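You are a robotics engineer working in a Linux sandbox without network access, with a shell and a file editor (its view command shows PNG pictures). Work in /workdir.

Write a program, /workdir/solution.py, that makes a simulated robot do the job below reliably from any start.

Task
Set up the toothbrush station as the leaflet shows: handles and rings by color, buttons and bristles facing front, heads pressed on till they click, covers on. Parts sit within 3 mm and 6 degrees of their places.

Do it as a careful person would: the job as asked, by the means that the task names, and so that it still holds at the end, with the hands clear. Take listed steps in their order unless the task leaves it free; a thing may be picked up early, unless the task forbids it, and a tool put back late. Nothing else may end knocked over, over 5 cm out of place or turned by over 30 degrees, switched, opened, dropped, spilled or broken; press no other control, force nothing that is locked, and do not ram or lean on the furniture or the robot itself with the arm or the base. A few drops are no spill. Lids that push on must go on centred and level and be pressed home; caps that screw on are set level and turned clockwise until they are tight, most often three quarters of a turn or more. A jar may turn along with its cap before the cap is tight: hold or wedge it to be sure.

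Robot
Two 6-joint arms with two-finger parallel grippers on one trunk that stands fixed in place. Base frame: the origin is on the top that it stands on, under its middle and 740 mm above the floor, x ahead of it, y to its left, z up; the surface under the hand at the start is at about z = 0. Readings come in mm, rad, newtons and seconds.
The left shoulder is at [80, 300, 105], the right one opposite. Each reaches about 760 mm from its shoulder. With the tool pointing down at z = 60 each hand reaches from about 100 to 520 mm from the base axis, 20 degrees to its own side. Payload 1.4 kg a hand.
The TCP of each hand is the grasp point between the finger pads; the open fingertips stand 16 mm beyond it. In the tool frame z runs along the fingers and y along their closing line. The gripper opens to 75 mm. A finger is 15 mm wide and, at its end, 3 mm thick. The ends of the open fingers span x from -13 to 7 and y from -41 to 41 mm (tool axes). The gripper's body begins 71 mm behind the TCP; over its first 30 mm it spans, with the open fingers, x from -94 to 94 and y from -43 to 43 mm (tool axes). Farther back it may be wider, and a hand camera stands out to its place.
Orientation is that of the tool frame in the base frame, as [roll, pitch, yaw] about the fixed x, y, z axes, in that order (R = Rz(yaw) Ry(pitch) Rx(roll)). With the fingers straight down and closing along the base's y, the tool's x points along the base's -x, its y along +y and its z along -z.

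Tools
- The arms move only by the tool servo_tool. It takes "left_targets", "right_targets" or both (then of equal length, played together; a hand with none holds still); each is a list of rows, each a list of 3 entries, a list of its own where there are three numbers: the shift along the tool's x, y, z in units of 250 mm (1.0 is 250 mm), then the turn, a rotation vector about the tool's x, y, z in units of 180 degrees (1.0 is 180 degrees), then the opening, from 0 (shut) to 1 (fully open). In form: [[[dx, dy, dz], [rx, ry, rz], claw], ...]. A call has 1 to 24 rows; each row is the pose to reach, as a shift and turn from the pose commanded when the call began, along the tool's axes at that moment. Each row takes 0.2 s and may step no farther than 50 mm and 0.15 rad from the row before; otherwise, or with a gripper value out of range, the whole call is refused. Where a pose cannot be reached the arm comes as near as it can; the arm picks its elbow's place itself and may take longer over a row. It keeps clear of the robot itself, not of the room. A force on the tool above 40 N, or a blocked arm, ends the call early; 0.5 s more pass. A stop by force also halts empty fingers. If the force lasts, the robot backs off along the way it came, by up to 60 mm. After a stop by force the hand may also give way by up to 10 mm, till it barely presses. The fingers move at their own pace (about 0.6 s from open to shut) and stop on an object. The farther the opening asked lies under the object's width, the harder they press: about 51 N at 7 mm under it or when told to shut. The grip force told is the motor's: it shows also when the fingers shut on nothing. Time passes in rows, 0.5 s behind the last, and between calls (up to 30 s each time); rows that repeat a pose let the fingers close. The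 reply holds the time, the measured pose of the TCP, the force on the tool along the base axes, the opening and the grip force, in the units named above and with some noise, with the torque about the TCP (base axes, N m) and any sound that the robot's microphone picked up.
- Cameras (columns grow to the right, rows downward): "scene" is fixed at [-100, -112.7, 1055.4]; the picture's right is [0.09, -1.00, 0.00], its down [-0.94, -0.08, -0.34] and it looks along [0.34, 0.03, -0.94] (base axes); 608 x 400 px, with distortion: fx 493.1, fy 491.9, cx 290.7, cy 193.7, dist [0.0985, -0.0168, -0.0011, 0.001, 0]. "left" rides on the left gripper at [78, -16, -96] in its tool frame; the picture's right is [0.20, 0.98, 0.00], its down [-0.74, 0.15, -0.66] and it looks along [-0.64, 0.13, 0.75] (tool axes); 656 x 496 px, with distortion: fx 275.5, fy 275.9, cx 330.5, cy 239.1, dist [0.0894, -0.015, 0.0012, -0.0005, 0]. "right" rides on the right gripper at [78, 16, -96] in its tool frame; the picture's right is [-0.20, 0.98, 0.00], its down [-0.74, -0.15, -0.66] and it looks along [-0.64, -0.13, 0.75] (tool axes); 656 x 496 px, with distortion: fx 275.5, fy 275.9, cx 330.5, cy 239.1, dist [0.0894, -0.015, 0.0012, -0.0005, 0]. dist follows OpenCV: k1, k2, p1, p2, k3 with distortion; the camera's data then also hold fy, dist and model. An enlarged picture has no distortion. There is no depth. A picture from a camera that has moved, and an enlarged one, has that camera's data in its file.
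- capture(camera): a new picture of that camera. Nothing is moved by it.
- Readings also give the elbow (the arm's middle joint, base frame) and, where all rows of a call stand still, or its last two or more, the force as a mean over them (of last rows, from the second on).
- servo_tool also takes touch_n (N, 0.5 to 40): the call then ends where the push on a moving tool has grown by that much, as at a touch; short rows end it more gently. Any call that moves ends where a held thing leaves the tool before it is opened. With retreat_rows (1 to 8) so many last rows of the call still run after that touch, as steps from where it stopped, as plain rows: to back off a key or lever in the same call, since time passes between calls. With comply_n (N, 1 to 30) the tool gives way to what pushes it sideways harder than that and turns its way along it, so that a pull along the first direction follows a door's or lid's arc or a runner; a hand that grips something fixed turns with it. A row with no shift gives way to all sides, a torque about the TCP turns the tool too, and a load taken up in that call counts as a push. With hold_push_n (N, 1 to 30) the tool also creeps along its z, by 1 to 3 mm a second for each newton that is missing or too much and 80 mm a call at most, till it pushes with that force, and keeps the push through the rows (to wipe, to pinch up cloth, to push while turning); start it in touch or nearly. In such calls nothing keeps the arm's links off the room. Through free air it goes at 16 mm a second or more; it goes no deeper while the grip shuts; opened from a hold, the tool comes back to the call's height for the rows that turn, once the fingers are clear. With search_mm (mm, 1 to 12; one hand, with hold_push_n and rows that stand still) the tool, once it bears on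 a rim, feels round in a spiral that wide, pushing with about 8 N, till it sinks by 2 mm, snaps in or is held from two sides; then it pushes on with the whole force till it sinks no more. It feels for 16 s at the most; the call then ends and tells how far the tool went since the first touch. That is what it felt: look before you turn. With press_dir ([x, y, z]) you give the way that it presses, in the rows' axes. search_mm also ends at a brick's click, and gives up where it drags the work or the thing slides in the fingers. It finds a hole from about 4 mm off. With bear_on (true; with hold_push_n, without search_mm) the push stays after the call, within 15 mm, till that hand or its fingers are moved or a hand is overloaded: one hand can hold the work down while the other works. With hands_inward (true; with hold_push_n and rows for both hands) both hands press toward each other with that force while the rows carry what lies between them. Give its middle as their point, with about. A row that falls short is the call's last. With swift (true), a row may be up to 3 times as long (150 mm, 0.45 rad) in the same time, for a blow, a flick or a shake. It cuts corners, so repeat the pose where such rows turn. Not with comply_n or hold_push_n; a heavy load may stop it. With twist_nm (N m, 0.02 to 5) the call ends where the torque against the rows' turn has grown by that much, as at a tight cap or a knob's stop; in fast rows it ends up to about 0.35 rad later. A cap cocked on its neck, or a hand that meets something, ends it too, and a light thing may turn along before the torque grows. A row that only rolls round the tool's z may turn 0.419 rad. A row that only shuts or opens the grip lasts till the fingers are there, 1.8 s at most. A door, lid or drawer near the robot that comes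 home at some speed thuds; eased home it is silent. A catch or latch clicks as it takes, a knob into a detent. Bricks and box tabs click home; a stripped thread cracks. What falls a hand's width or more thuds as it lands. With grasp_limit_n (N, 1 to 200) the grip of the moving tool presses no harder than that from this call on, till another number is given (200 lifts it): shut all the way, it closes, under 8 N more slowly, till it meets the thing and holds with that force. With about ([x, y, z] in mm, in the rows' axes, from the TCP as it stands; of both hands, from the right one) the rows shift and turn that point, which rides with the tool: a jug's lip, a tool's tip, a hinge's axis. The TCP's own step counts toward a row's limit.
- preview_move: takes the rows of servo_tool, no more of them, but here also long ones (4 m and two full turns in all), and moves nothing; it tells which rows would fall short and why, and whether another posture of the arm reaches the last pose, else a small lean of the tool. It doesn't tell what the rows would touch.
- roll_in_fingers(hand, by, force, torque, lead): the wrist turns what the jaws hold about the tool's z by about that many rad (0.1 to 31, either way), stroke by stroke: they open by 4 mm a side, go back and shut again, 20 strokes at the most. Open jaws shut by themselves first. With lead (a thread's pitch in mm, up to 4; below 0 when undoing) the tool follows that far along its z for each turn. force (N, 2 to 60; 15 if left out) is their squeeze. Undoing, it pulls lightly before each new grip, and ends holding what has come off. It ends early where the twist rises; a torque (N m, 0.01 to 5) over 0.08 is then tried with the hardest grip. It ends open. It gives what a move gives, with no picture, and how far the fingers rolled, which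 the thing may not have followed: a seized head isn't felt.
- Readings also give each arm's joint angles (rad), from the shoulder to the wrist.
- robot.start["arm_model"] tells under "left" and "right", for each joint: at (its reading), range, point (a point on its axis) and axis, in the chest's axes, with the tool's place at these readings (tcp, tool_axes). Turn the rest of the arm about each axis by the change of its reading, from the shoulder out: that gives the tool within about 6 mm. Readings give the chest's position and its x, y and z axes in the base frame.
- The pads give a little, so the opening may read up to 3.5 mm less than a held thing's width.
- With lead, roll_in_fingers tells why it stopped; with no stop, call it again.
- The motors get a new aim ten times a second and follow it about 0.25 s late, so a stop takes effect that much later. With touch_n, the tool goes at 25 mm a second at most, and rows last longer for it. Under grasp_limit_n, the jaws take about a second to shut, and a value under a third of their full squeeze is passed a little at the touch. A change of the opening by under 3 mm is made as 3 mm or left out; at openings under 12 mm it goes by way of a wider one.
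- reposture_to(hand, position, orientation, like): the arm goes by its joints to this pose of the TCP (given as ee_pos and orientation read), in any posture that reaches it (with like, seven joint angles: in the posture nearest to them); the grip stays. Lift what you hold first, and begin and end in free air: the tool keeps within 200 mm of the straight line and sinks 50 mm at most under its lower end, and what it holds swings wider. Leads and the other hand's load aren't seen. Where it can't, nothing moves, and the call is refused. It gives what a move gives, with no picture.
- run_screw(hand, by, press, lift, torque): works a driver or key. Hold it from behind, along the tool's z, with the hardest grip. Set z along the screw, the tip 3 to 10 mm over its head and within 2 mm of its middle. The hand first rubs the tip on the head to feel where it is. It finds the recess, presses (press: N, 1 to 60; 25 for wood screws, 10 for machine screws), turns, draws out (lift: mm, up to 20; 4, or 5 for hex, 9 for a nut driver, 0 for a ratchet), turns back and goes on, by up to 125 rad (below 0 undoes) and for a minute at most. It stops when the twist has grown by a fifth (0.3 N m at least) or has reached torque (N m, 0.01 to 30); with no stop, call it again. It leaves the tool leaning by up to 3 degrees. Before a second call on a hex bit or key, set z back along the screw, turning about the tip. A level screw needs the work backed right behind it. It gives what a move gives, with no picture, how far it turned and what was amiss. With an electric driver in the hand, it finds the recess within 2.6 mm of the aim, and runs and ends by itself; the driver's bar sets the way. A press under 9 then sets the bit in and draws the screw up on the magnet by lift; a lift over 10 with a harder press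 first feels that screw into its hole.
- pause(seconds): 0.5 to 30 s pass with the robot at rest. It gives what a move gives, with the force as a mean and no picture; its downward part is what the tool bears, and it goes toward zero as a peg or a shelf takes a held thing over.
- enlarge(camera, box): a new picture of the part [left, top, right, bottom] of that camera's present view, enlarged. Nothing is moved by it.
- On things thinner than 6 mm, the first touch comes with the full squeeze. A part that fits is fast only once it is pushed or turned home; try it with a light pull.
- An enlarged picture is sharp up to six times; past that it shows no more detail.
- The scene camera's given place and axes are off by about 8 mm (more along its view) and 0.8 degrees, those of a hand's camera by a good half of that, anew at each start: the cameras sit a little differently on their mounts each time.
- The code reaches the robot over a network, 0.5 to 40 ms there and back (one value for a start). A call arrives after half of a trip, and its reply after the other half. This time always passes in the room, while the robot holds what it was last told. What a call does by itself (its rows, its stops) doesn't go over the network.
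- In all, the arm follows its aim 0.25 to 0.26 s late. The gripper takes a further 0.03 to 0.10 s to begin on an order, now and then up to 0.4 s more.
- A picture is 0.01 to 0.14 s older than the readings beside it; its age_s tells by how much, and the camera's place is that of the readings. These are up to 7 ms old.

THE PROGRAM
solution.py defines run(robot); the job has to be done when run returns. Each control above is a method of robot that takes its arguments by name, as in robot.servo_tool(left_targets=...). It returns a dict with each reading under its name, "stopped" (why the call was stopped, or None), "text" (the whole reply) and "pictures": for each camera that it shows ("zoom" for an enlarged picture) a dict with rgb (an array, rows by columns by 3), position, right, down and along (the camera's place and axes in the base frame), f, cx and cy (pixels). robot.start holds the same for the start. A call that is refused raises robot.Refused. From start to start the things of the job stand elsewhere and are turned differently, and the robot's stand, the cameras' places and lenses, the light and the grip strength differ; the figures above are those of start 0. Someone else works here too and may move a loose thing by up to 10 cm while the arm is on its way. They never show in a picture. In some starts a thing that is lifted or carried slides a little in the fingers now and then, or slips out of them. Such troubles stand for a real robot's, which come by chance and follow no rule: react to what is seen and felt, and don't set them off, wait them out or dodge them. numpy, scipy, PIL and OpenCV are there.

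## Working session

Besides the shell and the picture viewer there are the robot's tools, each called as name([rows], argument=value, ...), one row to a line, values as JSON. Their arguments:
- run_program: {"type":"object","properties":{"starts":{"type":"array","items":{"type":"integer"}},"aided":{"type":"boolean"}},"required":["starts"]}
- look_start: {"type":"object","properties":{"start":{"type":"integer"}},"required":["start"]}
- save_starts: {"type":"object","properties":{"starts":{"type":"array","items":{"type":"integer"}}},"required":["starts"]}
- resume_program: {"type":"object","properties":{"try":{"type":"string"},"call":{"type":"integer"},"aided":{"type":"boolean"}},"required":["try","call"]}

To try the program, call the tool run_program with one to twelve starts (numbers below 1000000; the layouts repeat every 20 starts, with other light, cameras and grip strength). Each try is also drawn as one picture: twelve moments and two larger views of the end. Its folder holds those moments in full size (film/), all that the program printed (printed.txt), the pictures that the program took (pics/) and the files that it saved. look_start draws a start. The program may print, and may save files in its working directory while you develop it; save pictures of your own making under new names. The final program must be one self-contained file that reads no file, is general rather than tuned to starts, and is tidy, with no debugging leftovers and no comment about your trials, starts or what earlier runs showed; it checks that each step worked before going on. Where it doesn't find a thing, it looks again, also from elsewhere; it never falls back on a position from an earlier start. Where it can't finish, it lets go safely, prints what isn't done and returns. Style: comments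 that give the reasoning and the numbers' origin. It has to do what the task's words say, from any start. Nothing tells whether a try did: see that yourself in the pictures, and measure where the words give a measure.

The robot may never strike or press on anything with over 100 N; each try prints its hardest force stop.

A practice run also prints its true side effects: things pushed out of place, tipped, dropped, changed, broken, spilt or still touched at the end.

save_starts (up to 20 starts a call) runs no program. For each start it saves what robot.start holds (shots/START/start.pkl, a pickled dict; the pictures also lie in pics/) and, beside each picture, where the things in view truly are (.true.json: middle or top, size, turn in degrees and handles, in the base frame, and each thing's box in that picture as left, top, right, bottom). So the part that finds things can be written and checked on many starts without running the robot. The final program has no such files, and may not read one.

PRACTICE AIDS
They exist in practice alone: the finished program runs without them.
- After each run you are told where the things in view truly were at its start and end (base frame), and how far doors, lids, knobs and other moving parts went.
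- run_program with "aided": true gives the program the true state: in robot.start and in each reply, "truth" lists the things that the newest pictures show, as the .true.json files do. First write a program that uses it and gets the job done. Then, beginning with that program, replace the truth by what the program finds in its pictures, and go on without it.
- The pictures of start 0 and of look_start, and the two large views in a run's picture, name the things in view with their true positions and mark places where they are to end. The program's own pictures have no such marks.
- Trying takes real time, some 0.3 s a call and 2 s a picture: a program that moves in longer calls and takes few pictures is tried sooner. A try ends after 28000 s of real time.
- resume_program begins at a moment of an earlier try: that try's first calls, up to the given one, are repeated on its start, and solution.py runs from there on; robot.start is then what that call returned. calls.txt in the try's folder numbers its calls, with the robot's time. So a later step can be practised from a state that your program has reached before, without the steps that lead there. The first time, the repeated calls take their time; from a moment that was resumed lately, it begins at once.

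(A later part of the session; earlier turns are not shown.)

```bash
cd /workdir; cat src/h_station.py; sed -n 1,230p src/i_moves.py
```

```text
# ----------------------------------------------------------------------------------------------
# Step 1: the station
# ----------------------------------------------------------------------------------------------
def survey_handles(bench):
    """Finds the handles, and from their row the tray."""
    arm = bench.left
    for handle in bench.handles:
        handle.pose = None
    for point, azimuth in (((370, 190), -10), ((370, 110), -20), ((360, 280), 0), ((370, 190), -45), ((370, 190), 25)):
        missing = [handle for handle in bench.handles if handle.pose is None]
        if missing and bench.view(arm, np.array([*point, 50.0]), 190, azimuth, 28):
            scan(bench, arm, missing, np.array([380.0, 190, 0]), 220)
    feet = [handle.pose[:3, 3] for handle in bench.handles if handle.pose is not None]
    if len(feet) < 4:
        raise Trouble("the handles can't be found")
    feet = np.array(sorted(feet, key=lambda foot: -foot[1]))
    row = feet[3] - feet[0]
    tray = bench.tray.pose = upright(feet.mean(0) * [1, 1, 0], np.degrees(np.arctan2(row[1], row[0])))
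    # Bins and cloths stand some way past the tray's left rim.
    bench.zones["bins"] = Thing([Piece(slab((300, 400), (0, 150), at=(-335, -60)))], tray)
    bench.zones["brushes"] = Thing([Piece(slab((220, 28), (0, 146))), Piece(slab((200, 16), (0, 71), at=(0, -64))),
                                    Piece(slab((250, 130), (0, 35), at=(0, -150)))], tray)


def survey(bench, arm, parts, zone_name, views):
    """Finds parts, so that the hands can keep clear of them, and drops the zone that stood in for them.

    Each view is a point, the hand's distance from it, and its turn from the shoulder's azimuth."""
    for point, distance, turn in views:
        missing = [part for part in parts if part.pose is None]
        if missing and bench.view(arm, point, distance, bench.radial(arm, point) + turn, 15):
            scan(bench, arm, missing, bench.home_of(missing[0]), 210)
    for part in parts:
        if part.pose is None:
            with contextlib.suppress(Lost):  # it may show once others are out of the way
                search(bench, part, 0.55)
    del bench.zones[zone_name]


def station_goal(bench):
    """Where the station is best worked on: its front along the tray's right rim."""
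    rim = carry(bench.tray.pose, [[125, 37, 0], [125, -213, 0]])[:, 1].min()
    # 15 mm from the rim; its near end 30 mm from the trunk's foot.
    return upright([215.0, rim - 85.0, 0], 180)


def drag_station(bench, waypoints):
    """Grips the station's bar with the right hand and slides it toward the last waypoint, as far as
    the wrist can roll."""
    arm, station = bench.right, bench.station
    path = [station.pose]
    for waypoint in waypoints:
        distance, angle = gap(path[-1], waypoint)
        path += [blend(path[-1], waypoint, share)
                 for share in np.linspace(0, 1, int(max(distance / 12, angle / 0.09)) + 2)[1:]]
    # The tips go 18 mm down the bar's sides, which keeps them over the fence.
    grips = [hand_pose(ROW_MIDDLE - 2 * UP, azimuth, 0) for azimuth in (0, 180)]
    space = bench.space(arm, [station, bench.zones.get("station")])

    def steps(grip):
        for i, where in enumerate(path):
            q, mark = space.comfortable(where @ grip)
            if mark < 0.3 or space.clearance(q, 60 if i else 75) < 5:
                return i
        return len(path)

    grip = max(grips, key=steps)
    path = path[:steps(grip)]
    if len(path) < 2:
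        raise Trouble("the station's bar can't be gripped")
    bench.travel(arm, shifted(station.pose @ grip, 55 * UP), 75)
    seen = Thing(STATION, station.pose)
    picture = arm.look()
    fit([(picture, seen)], [Freedom(seen, (5, 5, 3), (1, 1, 2), carry(seen.pose, ROW_MIDDLE))], (6, 4, 2, 1))
    if picture.support(seen)[0] < 0.6:
        return
    goal = upright(seen.pose[:3, 3], yaw_of(seen.pose)) @ grip
    arm.settle(shifted(goal, 25 * UP), within=2)
    arm.move(goal, step=8)
    arm.grip(0)
    log('gripped',arm.opening, seen.pose[:3,3],station.pose[:3,3],len(path))
    bench.station_moves += 1
    if abs(arm.opening - 56) < 5:
        height = (arm.tool[2, 3] - (path[0] @ grip)[2, 3]) * UP
        lag, twist = np.zeros(3), 0.0
        # The soft wrist trails by up to 15 mm and 8 degrees: each stretch makes up for the last one's lag.
        for stretch in [path[i:i + 4] for i in range(1, len(path), 4)] + [path[-1:]] * 3:
            goals = [shifted(where @ grip, height) for where in stretch]
            pull = 3 * unit((goals[-1][:3, 3] - arm.tool[:3, 3]) * [1, 1, 0])
            stopped = arm.move(*[pose(T[:3, 3] + lag, rot(twist * UP) @ T[:3, :3]) for T in goals], step=20, force=pull)
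            log('  drag',goals[-1][:3,3]-arm.tool[:3,3],np.degrees(rotvec(goals[-1][:3,:3]@arm.tool[:3,:3].T)),arm.force,round(arm.opening,1),stopped)
            lag = np.clip(lag + 0.7 * (goals[-1][:3, 3] - arm.tool[:3, 3]) * [1, 1, 0], -20, 20)
            twist = np.clip(twist + 0.7 * rotvec(goals[-1][:3, :3] @ arm.tool[:3, :3].T)[2], -0.2, 0.2)
            if stopped:
                break
        arm.drive([arm.motors])
        station.pose = upright((arm.tool @ inverse(grip))[:3, 3] * [1, 1, 0], yaw_of(arm.tool @ inverse(grip)))
    arm.grip(75)
    arm.move(shifted(arm.tool, 55 * UP), step=15)


def place_station(bench):
    """Slides the station on the table until it faces the brush tray."""
    goal = station_goal(bench)
    # Turning, it sweeps a circle of 152 mm: that fits between the trays, the trunk and the leaflet.
    hub = np.array([240.0, goal[1, 3] - 77.0, 0])
    for _ in range(7):
        now = bench.station.pose
        distance, angle = gap(now, goal)
        log('station',now[:3,3],yaw_of(now),'goal',goal[:3,3])
        if distance < 12 and angle < np.radians(4):
            return
        turning = [upright(hub, yaw_of(now)), upright(hub, 180)] if angle > np.radians(12) else []
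        drag_station(bench, turning + [goal])
        bench.locate_station(bench.right)
    raise Trouble("the station can't be turned toward the tray")


def set_up(bench):
    left, right = bench.arms
    if not bench.wake(right, [(260, -110), (260, -40), (260, -200), (200, -110), (320, -110)]):
        raise Trouble("the station can't be found")
    bench.calibrate(right, [(130, -45, 20), (130, 45, 20), (150, 0, 42), (90, 0, 8)])
    bench.park(right)
    bench.wake(left, [carry(bench.station.pose, ROW_MIDDLE)[:2] + [0, shift] for shift in (0, 60, 120)])
    bench.calibrate(left, [(170, -30, 35), (150, 25, 30)])
    survey_handles(bench)
    bench.park(left)
    place_station(bench)
    survey(bench, right, bench.sundries, "sundries",
           [(SUNDRIES_GROUND + [*shift, 30], 165, turn) for shift, turn in
            (((15, 20), 0), ((15, -80), 0), ((-60, 70), -35), ((40, -20), 35), ((-50, -90), 25), ((0, 110), -35))])
    del bench.zones["station"]
    bench.calibrate(left, [(130, -20, 20), (140, -45, 38), (120, 25, 25), (70, -10, 30)])
    survey_handles(bench)  # again, now that the arm is known better
    survey(bench, left, bench.rings + bench.covers + bench.heads, "brushes",
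           [(carry(bench.tray.pose, [*place, 20]), 140, turn) for place, turn in
            (((0, -115), 15), ((0, -30), 15), ((-50, -170), -30), ((50, -170), 40), ((-70, -90), 20), ((70, -90), 0))])


# ----------------------------------------------------------------------------------------------
# Taking a part
# ----------------------------------------------------------------------------------------------
SPARE = 10.0  # mm by which the fingers open wider than the part, at the least


def best_turn(space, part, where, grip, rise, facing, spare=SPARE):
    """The best way to have a grip on a part at a pose, or at one that looks the same, and rise mm over it."""
    options = []
    for alike in part.alike(where):
        T = alike @ grip.pose
        azimuth = attitude_of(T)[0]
        off = abs(wrap(azimuth - facing))
        if off < 125:
            failures = sum(gap(T, failed)[0] < 25 and abs(wrap(azimuth - attitude_of(failed)[0])) < 25
                           for failed in space.arm.shunned)
            cost = off / 120 + failures + space.blindness(shifted(T, 14 * UP), carry(T, FINGERTIP))
            options.append((cost, [T, shifted(T, rise * UP)], alike))
    return space.best(options, grip.width + spare)


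def fitting_grips(bench, part):
    """The grips with which the left hand can seat a part, each with its best choice of the seat's turn."""
    space, facing = bench.space(bench.left, bench.touching(part), alone=True), yaw_of(bench.station.pose) + 90
    choices = [(grip, best_turn(space, part, part.place, grip, part.entries[0] + 20, facing, part.spare))
               for grip in part.grips() if grip.cost < 1.2]
    return [(grip, choice) for grip, choice in choices if choice]


def plan(bench, part, where, grips):
    """The best of the fitting grips for a part that stands at a pose: (mark, grip, pose, place), or None."""
    space, facing = bench.space(bench.left, [part], alone=True), bench.radial(bench.left, where[:3, 3])
    best = None
    for grip, there in sorted(grips, key=lambda entry: entry[0].cost - entry[1].mark):
        if best is None or 2 + there.mark - grip.cost > best[0]:
            here = best_turn(space, part, where, grip, part.lift(grip), facing)
            if here and (best is None or here.mark + there.mark - grip.cost > best[0]):
                best = here.mark + there.mark - grip.cost, grip, here.note, there.note
    return best


def grasp(bench, arm, part, grip, standard):
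    """Comes down on a part, looking twice on the way in case it has been moved, and shuts the fingers."""
    def over(height):
        return shifted(upright(part.pose[:3, 3], yaw_of(part.pose)) @ grip.pose, height * UP)

    arm.shunned.append(over(0))
    bench.travel(arm, over(part.lift(grip)), grip.width + SPARE)
    check_neighbours(bench, arm, part)
    if examine(bench, arm, part, 7) < standard:
        raise Lost("the %s isn't where it was" % part.name)
    # The fingers open as wide as the neighbours let them.
    space, top = bench.space(arm, bench.touching(part) if engaged(part) else [part]), arm.tool
    opening = next((grip.width + spare for spare, least in ((18, 6), (14, 4), (SPARE, 1))
                    if space.best([(0, [over(0), over(20)])], grip.width + spare, least)), None)
    if opening is None:
        raise Trouble("the %s can't be reached from this side" % part.name)
    arm.move(over(part.lift(grip) - 10), over(14), step=12, opening=opening)
    if examine(bench, arm, part, 3) < standard:
        arm.move(top, step=18)
        raise Lost("the %s isn't where it was" % part.name)
    arm.move(over(0), step=7)
    arm.settle(over(0), within=0.9, tries=2)
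    arm.grip(0, grasp_limit_n=part.squeeze)
    log('  gripped',round(arm.opening,1),over(0)[:3,3]-arm.tool[:3,3],attitude_of(arm.tool),opening)
    # The pads give by up to 3.5 mm.
    if not -4 < arm.opening - grip.width < 2:
        arm.grip(opening)
        arm.move(top, step=18)
        raise Lost("the fingers missed the %s" % part.name)
    arm.shunned.pop()
    # The fingers centre it between them.
    arm.load, arm.hold = part, inverse(arm.tool) @ part.pose
    arm.hold[1, 3] = inverse(grip.pose)[1, 3]


def take(bench, arm, part, grip, standard):
    grasp(bench, arm, part, grip, standard)
    arm.move(shifted(arm.tool, 26 * UP), shifted(arm.tool, 42 * UP), step=9)
    examine(bench, arm, part, 3)


def let_go(arm, spare):
    """Opens the fingers by so many mm and draws them away."""
    arm.relax()
    arm.grip(arm.opening + 1 + spare)
    # Out of the insert's pockets the way is straight up.
    first, back = shifted(arm.tool, 12 * UP), unit(UP - arm.tool[:3, 2])
    arm.move(first, shifted(first, 45 * back), step=12)


def set_down(bench, arm, where):
    """Stands the held part at a pose."""
    part = arm.load
    bench.travel(arm, shifted(where @ inverse(arm.hold), 45 * UP))
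    look_round(bench, arm, where[:3, 3])
    examine(bench, arm, part, 3)
    goal = where @ inverse(arm.hold)
    arm.move(shifted(goal, 5 * UP), step=12)
    arm.settle(shifted(goal, 4 * UP), arm.hold[:3, 3], 1.5, 1)
    # The arm's heights are 2 mm uncertain; that much too deep presses with 1 N.
    arm.nudge(shifted(goal, -2.5 * UP), arm.hold[:3, 3], learn=False)
    let_go(arm, 14)
    part.pose = upright([*part.pose[:2, 3], where[2, 3]], yaw_of(part.pose))


def free_places(bench, arm, part):
    """Poses at which a part could stand for a while, the handiest for this arm and the left one first."""
    others = bench.space(bench.left, [part], alone=True)
    points = skin(part.pieces, 9)
    row = carry(bench.station.pose, ROW_MIDDLE)[1]
    spots = [np.array([x, y, 0.0]) for x in range(215, 520, 22) for y in np.arange(row - 133, row + 400, 22)]
    # 280 mm from its shoulder an arm has the most ways to grip.
    spots.sort(key=lambda spot: sum((np.linalg.norm(spot - each.chain.base) - 280) ** 2 for each in (arm, bench.left))
               + (spot[0] - 320) ** 2)
    for spot in spots:
        if max(np.linalg.norm(spot - each.chain.base) for each in (arm, bench.left)) > 560:
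            continue
        for yaw in range(0, part.period, 30):
            where = upright(spot + bench.on_tray(spot) * TRAY_FLOOR * UP, yaw)
            # The sundries' tray begins some 260 mm behind the row of brushes.
            if carry(where, points)[:, 1].min() > row - 200 and others.gap_to(carry(where, points)) > 12:
                yield where


def pickings(bench, arm, part, where):
    """The ways in which an arm can take a part that stands at a pose, the best first: (mark, grip, pose)."""
    space, facing = bench.space(arm, [part], alone=True), bench.radial(arm, where[:3, 3])
    picks = [(grip, best_turn(space, part, where, grip, part.lift(grip), facing)) for grip in part.grips()]
    return sorted(((here.mark - grip.cost, grip, here.note) for grip, here in picks if here), key=lambda way: -way[0])


def restage(bench, arm, part, onward, standard):
    """Has an arm stand a part on a free place from which there is a way onward. False if it can't.

    onward gives for a pose a tuple that begins with a mark, or nothing."""
    space, picks, ways = bench.space(arm, [part], alone=True), pickings(bench, arm, part, part.pose), []
    for where in free_places(bench, arm, part) if picks else ():
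        facing = bench.radial(arm, where[:3, 3])
        puts = ((pick, best_turn(space, part, where, pick[1], 45, facing)) for pick in picks)
        pick, there = next((put for put in puts if put[1]), (None, None))
        further = there and onward(where)
        if further:
            ways.append((pick[0] + there.mark + further[0], *pick[1:], there.note))
            if len(ways) == 12:
                break
    if ways:
        _, grip, part.pose, where = max(ways, key=lambda way: way[0])
        log('  restage',arm.side,part.name,round(_,1),attitude_of(grip.pose),where[:3,3],yaw_of(where))
        if arm is bench.right:
            bench.park(bench.left)
        bench.make_way(arm)
        take(bench, arm, part, grip, standard)
        set_down(bench, arm, where)
    return bool(ways)


def fetch(bench, part, standard):
    """Gets a part into the left hand, with a grip that can seat it."""
    grips = fitting_grips(bench, part)
    if not grips:
        raise Trouble("the place of the %s is out of reach" % part.name)

    def to_seat(where):
        return plan(bench, part, where, grips)

    def to_left(where):
        return next(iter(pickings(bench, bench.left, part, where)), None)

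    def to_right(where):
        return next(iter(pickings(bench, bench.right, part, where)), None)

    # Heads are all alike, and so are covers: the one that is easiest to take will do.
    twins = [other for other in bench.parts if type(other) is type(part) and other.paint == part.paint
             and not other.seated and not other.lost]
    twin = max(twins, key=lambda other: (plan(bench, other, other.pose, grips) or [-9 - (other is not part)])[0])
    part.pose, twin.pose = twin.pose, part.pose
    hops = (bench.left, to_seat), (bench.right, to_seat), (bench.right, to_left), (bench.right, to_right)
    for hop in range(4):
        chosen = to_seat(part.pose)
        if chosen:
            break
        if hop == 3 or not any(restage(bench, arm, part, onward, standard) for arm, onward in hops):
            raise Lost("the %s can't be gripped where it stands" % part.name)
    _, grip, part.pose, place = chosen
    log('  plan',round(chosen[0],2),attitude_of(grip.pose),attitude_of(place@grip.pose))
    part.seat = inverse(part.carrier.pose) @ place
    bench.make_way(bench.left)
    take(bench, bench.left, part, grip, standard)


# ----------------------------------------------------------------------------------------------
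# Seating a part. The left hand holds it, and the right one lends its camera.
# ----------------------------------------------------------------------------------------------
def underlay(bench, part):
    """What shows where a part's place is."""
    return bench.stack(part) or [bench.station]


def watch(bench, part, working):
    """Posts the right camera where it sees a part's way onto its place aslant to the left hand's
    pose working. Returns False if the place isn't where it was."""
    arm = bench.right
    points = carry(part.place, np.outer([part.entries[-1] - 12, part.entries[0] + 15], UP))
    middle = points.mean(0)
    way = np.vstack([cube(point, np.array([16, 16, 8])) for point in np.linspace(*points, 4)])
    hand = fingers_at(working, 45) + [Thing(PALM + [CAMERAS["left"]], working)]
    blockers = [other for other in bench.parts if other.seated and other not in bench.stack(part)]
    facing = attitude_of(working)[0]

    def serves(T):
        lens = copy.copy(arm.lens)
        lens.pose, lens.hand = T @ arm.mount, fingers_at(T, 75) + [Thing(PALM, T)]
        sight = middle - lens.eye
        aslant = abs(wrap(np.degrees(np.arctan2(sight[1], sight[0])) - facing, 180))
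        return (aslant > 28 and np.linalg.norm(sight) < 360 and lens.shows(lens.project(points), 40).all()
                and not lens.hidden(way, []).any() and not lens.hidden(cube(middle, np.array([6, 6, 12])), blockers).any())

    space = bench.space(arm, extra=hand + [Thing(PALM, shifted(working, 45 * UP))])
    if not (serves(arm.tool) and space.clearance(arm.q, 75) > 15):
        options = []
        for aslant, rise, distance, tilt, turn in itertools.product(
                (45, -45, 35, -35, 55, -55), (4, 13, 22, 32), (220, 260, 300, 340), (20, 32, 44, 56), (0, -25, 25)):
            azimuth = facing + 180 + aslant
            eye = middle + distance * (np.sin(np.radians(rise)) * UP - np.cos(np.radians(rise)) * heading(azimuth))
            T = hand_pose(eye, azimuth + turn, tilt) @ pose(-arm.mount[:3, 3])
            if abs(wrap(azimuth + turn - bench.radial(arm, T[:3, 3]))) < 100 and serves(T):
                cost = abs(abs(aslant) - 45) / 40 + abs(distance - 260) / 200 + abs(rise - 22) / 50 + abs(turn) / 250
```

```bash
cd /workdir; sed -n 231,420p src/i_moves.py; cat dev/env.py dev/harness.py dev/job.py dev/ed.py dev/sum.py dev/part.py
```

```text
                options.append((cost, [T]))
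        choice = space.best(options, 75, least=15)
        log('  post',len(options),choice and (round(choice.mark,2),choice.poses[0][:3,3],attitude_of(choice.poses[0])))
        bench.travel(arm, choice.poses[0] if choice else PARKS["right"], 75)
        if choice is None:
            return True
    # The two arms disagree by some millimetres: what the left one knows of the place settles that.
    under = underlay(bench, part)
    picture = arm.look(np.vstack([cube(middle - 20 * UP, 45), carry(part.place, part.view(0))]))
    fit([(picture, thing) for thing in under], [Freedom([picture] + picture.hand, 6, 0.5, middle)], narrowing(9),
        bench.things)
    arm.posted = max(picture.support(thing, bench.things)[0] for thing in under) > 0.45
    log('  watch',picture.eye-(arm.tool@arm.mount)[:3,3],round(max(picture.support(thing, bench.things)[0] for thing in under),2),picture.n)
    if arm.posted:
        arm.correct(picture)
    return arm.posted


def measure(bench, part, points, doubt, loose):
    """Finds a part and what lies under it in enlarged pictures of the points.

    The station with all on it may be doubt mm off, and the part loose mm. Returns their supports."""
    arm, right = bench.arms
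    pictures = [arm.look(points)]
    stack, under, middle = bench.stack(part), underlay(bench, part), points.mean(0)
    fixed = [bench.station] + [other for other in bench.parts if other.seated and other is not part]
    freedoms = [in_fingers(arm, part, loose) if arm.load is part else Freedom(part, loose, loose),
                Freedom(fixed, doubt, 0.4, middle)]
    if stack:
        # A handle has 2 degrees of play in its socket.
        freedoms.append(Freedom(stack, 0.3, (1, 1, 2), stack[0].pose[:3, 3]))
    if right.posted:
        pictures.append(right.look(points))
        freedoms.append(Freedom([pictures[1]] + pictures[1].hand, doubt, 0.3, middle))
        pictures[1].hand += pictures[0].hand
    fit([(picture, thing) for picture in pictures for thing in [part] + under], freedoms,
        narrowing(max(doubt, loose)), bench.things)
    if right.posted:
        right.correct(pictures[1])
    if arm.load is part:
        arm.hold = inverse(arm.tool) @ part.pose
    shares = [[picture.support(thing, bench.things)[0] for picture in pictures] for thing in [part] + under]
    off = inverse(part.place) @ part.pose
    log('  measure',off[:3,3],np.degrees(rotvec(off[:3,:3])),'moved',*[f.moved[:3].round(1) for f in freedoms],np.round(shares,2).tolist(),pictures[0].n)
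    return max(shares[0]), np.max(shares[1:])


def offset(part):
    """How far a part's foot is beside its place and over it."""
    foot = carry(inverse(part.place), part.pose[:3, 3])
    return np.linalg.norm(foot[:2]), foot[2]


def astray(part):
    """The farthest that a corner of a part's foot is beside its place."""
    foot = part.pieces[0].corners[part.pieces[0].corners[:, 2] == 0]
    if part.round:
        return offset(part)[0]
    return np.linalg.norm((carry(inverse(part.place) @ part.pose, foot) - foot)[:, :2], axis=1).max()


def engaged(part):
    """Whether a part is on or in its place, if not yet home."""
    beside, over = offset(part)
    return beside < 8 and -8 < over < part.entries[0] + 1.5


def hand_for(arm, height):
    """The hand's pose that has its part so high over its place."""
    return arm.load.place @ pose(height * UP) @ inverse(arm.hold)


def bring(bench, part):
    """Carries the held part over its place."""
    arm = bench.left
    for _ in range(3):
        if watch(bench, part, hand_for(arm, 0)):
            bench.travel(arm, hand_for(arm, part.entries[0] + 18))
            place = carry(part.place, part.view(part.entries[0] - 10))
            if measure(bench, part, np.vstack([place, extent(part.pieces, part.pose, 4)]), 4, 3)[1] > 0.45:
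                return
            arm.move(shifted(arm.tool, 25 * UP))
        bench.locate_station(bench.right)
    raise Trouble("the place of the %s can't be made out" % part.name)


def thread(bench, part, entry):
    """Centres the held part 3 mm over an entry and lowers it past that. False if it keeps catching."""
    arm = bench.left
    for _ in range(3):
        for _ in range(3):
            arm.settle(hand_for(arm, entry + 3), arm.hold[:3, 3])
            measure(bench, part, carry(part.place, part.view(entry)), 1.5, 0.7)
            if astray(part) < (part.slack if entry == part.entries[-1] else 1.8) and offset(part)[1] < entry + 6:
                break
        # Caught on a rim, it is slid on to the middle and drops in as it passes. 6 mm of lead press with 3 N.
        for _ in range(3):
            arm.nudge(hand_for(arm, entry - 6), arm.hold[:3, 3], learn=False)
            log('  thread',entry,np.round(offset(part),1),arm.force)
            if offset(part)[1] < entry - 3:
                return True
            measure(bench, part, carry(part.place, part.view(entry)), 1.5, 1)
            if astray(part) > 3.5:
                break
    return False


def push_home(bench, part):
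    """Lowers the threaded part and presses it, harder each time that it stops short of a snap."""
    arm, forces = bench.left, list(part.pushes)
    arm.snapped = False
    if not part.snaps:
        arm.move(hand_for(arm, 1), step=5, force=np.zeros(3))
    while forces and not arm.snapped:
        height = offset(part)[1]
        arm.press(hand_for(arm, max(height - 3, -1)), forces[0], arm.hold[:3, 3])
        log('  press',forces[0],carry(inverse(part.place),part.pose[:3,3]),arm.force,round(arm.opening,1),arm.snapped)
        if not 2 < offset(part)[1] < height - 2:
            forces.pop(0)
    arm.relax()


def askew(bench, part):
    return 0.0 if part.round else wrap(yaw_of(part.pose) - yaw_of(bench.station.pose), part.period)


def is_home(part):
    """The task's 3 mm, less what the measurement may be off."""
    beside, over = offset(part)
    return beside < 2.3 and over < 1.8 and lean_of(inverse(part.place) @ part.pose) < part.level


def square_up(bench, part):
    """Turns the seated part, still held, till it faces the way the station does."""
    arm = bench.left
    for _ in range(3):
        log('  askew',round(askew(bench, part),1))
        if abs(askew(bench, part)) < 1.5:
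            return
        turn = pose(part.pose[:3, 3]) @ upright((0, 0, 0), -askew(bench, part)) @ pose(-part.pose[:3, 3])
        arm.move(turn @ arm.tool, step=4, force=-2 * UP, point=arm.hold[:3, 3])
        measure(bench, part, whole(part), 1.5, 1)


def whole(part):
    return np.vstack([extent(part.pieces, part.pose, 8), carry(part.place, part.view(0))])


def seat(bench, part):
    """Fits the held part on its place and lets it go."""
    arm = bench.left
    if not engaged(part):
        bring(bench, part)
    for attempt in range(3):
        if all(thread(bench, part, entry) for entry in part.entries
               if offset(part)[1] > entry - 3 or (attempt and entry == part.entries[-1] and not part.snaps)):
            push_home(bench, part)
            measure(bench, part, whole(part), 1.5, 2)
            if arm.snapped or is_home(part):
                square_up(bench, part)
                let_go(arm, part.spare)
                return
    arm.move(hand_for(arm, part.entries[0] + 18), step=8)
    raise Trouble("the %s doesn't go onto its place" % part.name)


def regrip(bench, part, standard):
    """Takes hold again of a part that is on its place but not right."""
    grips = fitting_grips(bench, part)
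    if not grips:
        raise Trouble("the place of the %s is out of reach" % part.name)
    grip, there = max(grips, key=lambda entry: entry[1].mark - entry[0].cost)
    part.seat = inverse(part.carrier.pose) @ there.note
    part.pose = min(part.alike(part.pose), key=lambda where: gap(where, part.place)[1])
    watch(bench, part, part.pose @ grip.pose)
    grasp(bench, bench.left, part, grip, standard)


def check(bench, part):
    """Looks whether a part that has been let go sits right."""
    if measure(bench, part, whole(part), 2, 2)[0] < 0.5:
        part.pose = part.place
        if measure(bench, part, whole(part), 4, 4)[0] < 0.5:
            raise Lost("the %s has left its place" % part.name)
    if not is_home(part) or abs(askew(bench, part)) > 4:
        raise Trouble("the %s doesn't sit right" % part.name)
    part.seated = True
# loads the sources into the caller's globals:  exec(open('/workdir/dev/env.py').read())
import sys,time,pickle,glob,os
sys.path.insert(0,'/workdir/dev')
for _f in sorted(glob.glob('/workdir/src/*.py')): exec(compile(open(_f).read(),_f,'exec'))
np.set_printoptions(precision=2,suppress=True,linewidth=200)
def log(*a):
    with open('log.txt','a') as f: print(*a,file=f)
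def truth(reply,name):
    return [t for t in reply['truth'] if name in t['name']]
def draw(pic,things,scale=1.0,color=(0,255,255),im=None):
    if im is None: im=(np.clip(pic.levels[0][...,::-1],0,1)*255).astype(np.uint8).copy()
    for t in things:
        for p in t.pieces:
            X,_=pic.outline(t,p,things)
            if len(X):
                for u in pic.project(X): cv2.circle(im,(int(u[0]*8),int(u[1]*8)),8,color,-1,16,3)
    return im if scale==1 else cv2.resize(im,None,fx=scale,fy=scale,interpolation=cv2.INTER_AREA)
exec(open('/workdir/dev/harness.py').read())
def overlay(pic,things,others=(),reach=1.0):
    im=(np.clip(pic.levels[0][...,::-1],0,1)**0.7*255).astype(np.uint8).copy()
    for t in things:
        for p in t.pieces:
            if not p.paint: continue
            X,N=pic.outline(t,p,list(things)+list(others))
            if len(X):
                f,w=pic.edges(X,N,p.paint,reach,t.on_top(X))
                for u,v,k in zip(pic.project(X),f,w):
                    good=k>0.5 and np.linalg.norm(u-v)<1+0.3*pic.focal[0]/np.linalg.norm(X[0]-pic.eye)
                    cv2.circle(im,(int(u[0]*8),int(u[1]*8)),10,(0,255,0) if good else (0,255,255) if k>0.5 else (0,0,255),-1,16,3)
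    return im
def profile(pic,T,hs,r0,span=4,px=12):
    """rectified picture of the plane through the axis facing the camera (x right, h up)"""
    away=unit((T[:3,3]-pic.eye)-T[:3,2]*((T[:3,3]-pic.eye)@T[:3,2])); side=np.cross(away,T[:3,2])
    xs=np.arange(-r0-span,r0+span,1/px); H=np.arange(hs[1],hs[0],-1/px)
    P=T[:3,3]+xs[None,:,None]*side+H[:,None,None]*T[:3,2]
    im=(np.clip(pic.sample(pic.project(P))[...,::-1],0,1)**0.7*255).astype(np.uint8).copy()
    for h in range(int(np.ceil(hs[0])),int(hs[1])+1):
        y=int((hs[1]-h)*px); cv2.line(im,(0,y),(10 if h%5 else 22,y),(0,255,255),1)
        if h%5==0: cv2.putText(im,str(h),(24,y+4),0,.4,(0,255,255))
    for x in range(-int(r0+span),int(r0+span)+1):
        u=int((x+r0+span)*px); cv2.line(im,(u,0),(u,8 if x%5 else 18),(0,255,255),1)
    return im
exec(open('/workdir/dev/shape.py').read())
exec(open('/workdir/dev/job.py').read())
# dev wrapper: counts calls, logs, checkpoints
import traceback
class Spy:
    def __init__(s,robot,n=0): s._r=robot; s.n=n; s.start=robot.start; s.Refused=robot.Refused; s.truth={}; s.cost={}; s.last=robot.start; s.note(robot.start)
    def note(s,r):
        s.last=r
        if 'truth' in r: s.seen=r['truth']
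    def __getattr__(s,k):
        if k.startswith('_'): raise AttributeError(k)
        f=getattr(s._r,k)
        def g(**a):
            s.n+=1; t=time.time(); r=f(**a); s.note(r); c=s.cost.setdefault(k,[0,0]); c[0]+=1; c[1]+=time.time()-t; return r
        return g
def checkpoint(bench,name):
    spy=bench.left.robot
    for a in bench.arms: a.robot=None
    import pickle as P
    class Pk(P.Pickler):
        def persistent_id(s,o): return ('cls',o.__name__) if isinstance(o,type) and globals().get(o.__name__) is o else None
    with open(f'{name}.ckpt','wb') as f: Pk(f).dump((spy.n,bench))
    for a in bench.arms: a.robot=spy
    log('CHECKPOINT',name,'call',spy.n,'clock',spy.last.get('clock'),{k:(v[0],round(v[1])) for k,v in spy.cost.items()},'cpu',round(time.process_time()))
def restore(robot,path):
    import pickle as P
    class Up(P.Unpickler):
        def persistent_load(s,p): return globals()[p[1]]
    n,bench=Up(open(path,'rb')).load(); spy=Spy(robot,n)
    for a in bench.arms: a.robot=spy
    return bench
def guarded(f):
    def run(robot):
        try: f(robot)
        except Exception: log(traceback.format_exc()); print(traceback.format_exc()[-300:])
    return run
_look=Arm.look
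def _saving_look(self,*a,**k):
    p=_look(self,*a,**k); spy=self.robot
    if isinstance(spy,Spy):
        os.makedirs('looks',exist_ok=True); shot=next(iter(spy.last['pictures'].values())); p.n=spy.n
        d={k:v for k,v in shot.items() if k!='rgb'}; d['png']=cv2.imencode('.png',np.asarray(shot['rgb']))[1]
        pickle.dump((d,p.pose,self.tool,self.opening,self.white,self.side,spy.last.get('truth')),open(f'looks/{spy.n:04d}.pkl','wb'))
    return p
Arm.look=_saving_look
_send=Arm.send
def _logging_send(self,*a,**k):
    r=_send(self,*a,**k)
    if r and isinstance(self.robot,Spy): log('   STOP call',self.robot.n,self.side,r,self.tool[:3,3],self.force)
    return r
Arm.send=_logging_send
def rundir(run,start=''): return sorted(glob.glob(f'/workdir/runs/{int(run):03d}_start{start}' + ('*' if start=='' else '')))[-1]
def load(run,start,n):
    d,T,tool,opening,white,side,tr=pickle.load(open(f'{rundir(run,start)}/looks/{n:04d}.pkl','rb')); d['rgb']=cv2.imdecode(d['png'],1)
    p=Picture(d,T,fingers_at(tool,opening),white); p.tool=tool; p.white=white; p.side=side; p.truth=tr; p.n=n; return p
def looks(run,start): return [int(f[-8:-4]) for f in sorted(glob.glob(f'{rundir(run,start)}/looks/*.pkl'))]

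def report(bench,part):
    """truth of a part against its carrier (aided runs)"""
    seen=getattr(bench.left.robot,'seen',None)
    if seen:
        near=[t for t in seen if np.linalg.norm(np.array(t['centre'][:2])-part.pose[:2,3])<30 or 'station' in t['name']]
        log('  TRUTH',[(t['name'].split()[-1],*[round(v) for v in t['centre']],round(t['yaw']),t['tilt']) for t in near])
def job(bench,first,last=20,stop=True):
    for i,part in list(enumerate(bench.parts))[first:last]:
        log('PART',part.name)
        if isinstance(part.carrier,Part) and not part.carrier.seated: log('SKIPPED',part.name); continue
        why=fit_part(bench,part); log('DONE' if why is None else 'FAILED',part.name,why)
        if part.pose is not None: report(bench,part)
        checkpoint(bench,'p%d'%i)
        if why and stop: break
def refresh(bench):
    """take over the present class constants and shapes"""
    fresh=[Handle(c,bench.station) for c in COLOURS]; ins=Insert(bench.station)
    fresh=fresh+[Ring(h) for h in fresh]+[Head(h) for h in fresh]+[Cover(Head(h)) for h in fresh]+[ins,Tumbler(ins),Paste(ins),Floss(ins)]
    for old,new in zip(bench.parts,fresh):
        for k,v in vars(new).items():
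            if k not in ('pose','carrier','seat','seated'): setattr(old,k,v)
    bench.tray.pieces=TRAY; bench.station.pieces=STATION
    for t in (bench.tray,bench.station): t.height=36
def edit(path,*pairs):
    s=open('/workdir/'+path).read()
    for a,b in zip(pairs[::2],pairs[1::2]):
        assert s.count(a)==1,(path,s.count(a),a[:70])
        s=s.replace(a,b)
    open('/workdir/'+path,'w').write(s)
def between(path,a,b,new):
    s=open('/workdir/'+path).read(); i=s.index(a); j=s.index(b,i) if b else len(s)
    open('/workdir/'+path,'w').write(s[:i]+new+s[j:])
#!/usr/bin/env python3
# compact summary: sum.py RUN [START..]
import sys,glob,re,itertools
ds=sorted(glob.glob(f'/workdir/runs/{int(sys.argv[1]):03d}_*'),key=lambda d:int(d.split('start')[1]))
for d in ds:
    if len(sys.argv)>2 and d.split('start')[1] not in sys.argv[2:]: continue
    try: L=open(d+'/log.txt').read().splitlines()
    except Exception: continue
    out=[];last=0;part='setup'
    for l in L:
        l=re.sub(r'\s+',' ',l).strip()
        if l.startswith('PART'): part=l[5:].replace(' of the','').replace(' brush','')
        m=re.match(r'CHECKPOINT (\S+) call (\d+)',l)
        if m:
            n=int(m[2]); 
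            if n-last>(120 if part in('setup','drip insert') else 75): out.append(f'[{part} {n-last}c]')
            last=n
        if re.match(r'TROUBLE|STOP|FAILED|SKIPPED|gone|\w*Error|\S*Trouble',l):
            out.append(re.sub(r'the |of |brush ','',l).replace('TROUBLE ','')[:70])
    res=[]
    for k,g in itertools.groupby(out,key=lambda s:re.sub(r'\d+$','',s)):
        g=list(g); res.append(g[0]+(f' x{len(g)}' if len(g)>1 else ''))
    print('==',d.split('/')[-1],'done',sum(l.startswith('DONE') for l in L),'calls',last,'|',' ; '.join(res)[:900])
#!/usr/bin/env python3
# part.py RUN START "part name" [first] [count] [regex]
import sys,re
L=open(f'/workdir/runs/{int(sys.argv[1]):03d}_start{sys.argv[2]}/log.txt').read().splitlines()
i=0 if sys.argv[3]=='setup' else next(k for k,l in enumerate(L) if l.startswith('PART') and sys.argv[3] in l)
j=next((k for k in range(i+1,len(L)) if L[k].startswith('PART')),len(L))
a=int(sys.argv[4]) if len(sys.argv)>4 else 0; n=int(sys.argv[5]) if len(sys.argv)>5 else 40
L=[l for l in L[i:j] if len(sys.argv)<7 or re.search(sys.argv[6],l)]
for l in L[a:][:n]:
    l=re.sub(r'\s+',' ',l).replace('[ ','[').replace(' ]',']').replace('np.float64','').replace('array','')
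    l=re.sub(r'-?\d+\.\d{3,}',lambda m:'%.1f'%float(m[0]),l)
    l=re.sub(r'\[(-?\d+\.\d*(?:e\S+)?) (-?\d+\.\d*) (-?\d+\.\d*)\]',lambda m:'[%.1f %.1f %.1f]'%tuple(map(float,m.groups())),l)
    print(l.replace('-0.0','0').replace('.0 ',' ').replace('.0]',']').replace(', ',',')[:170])
```

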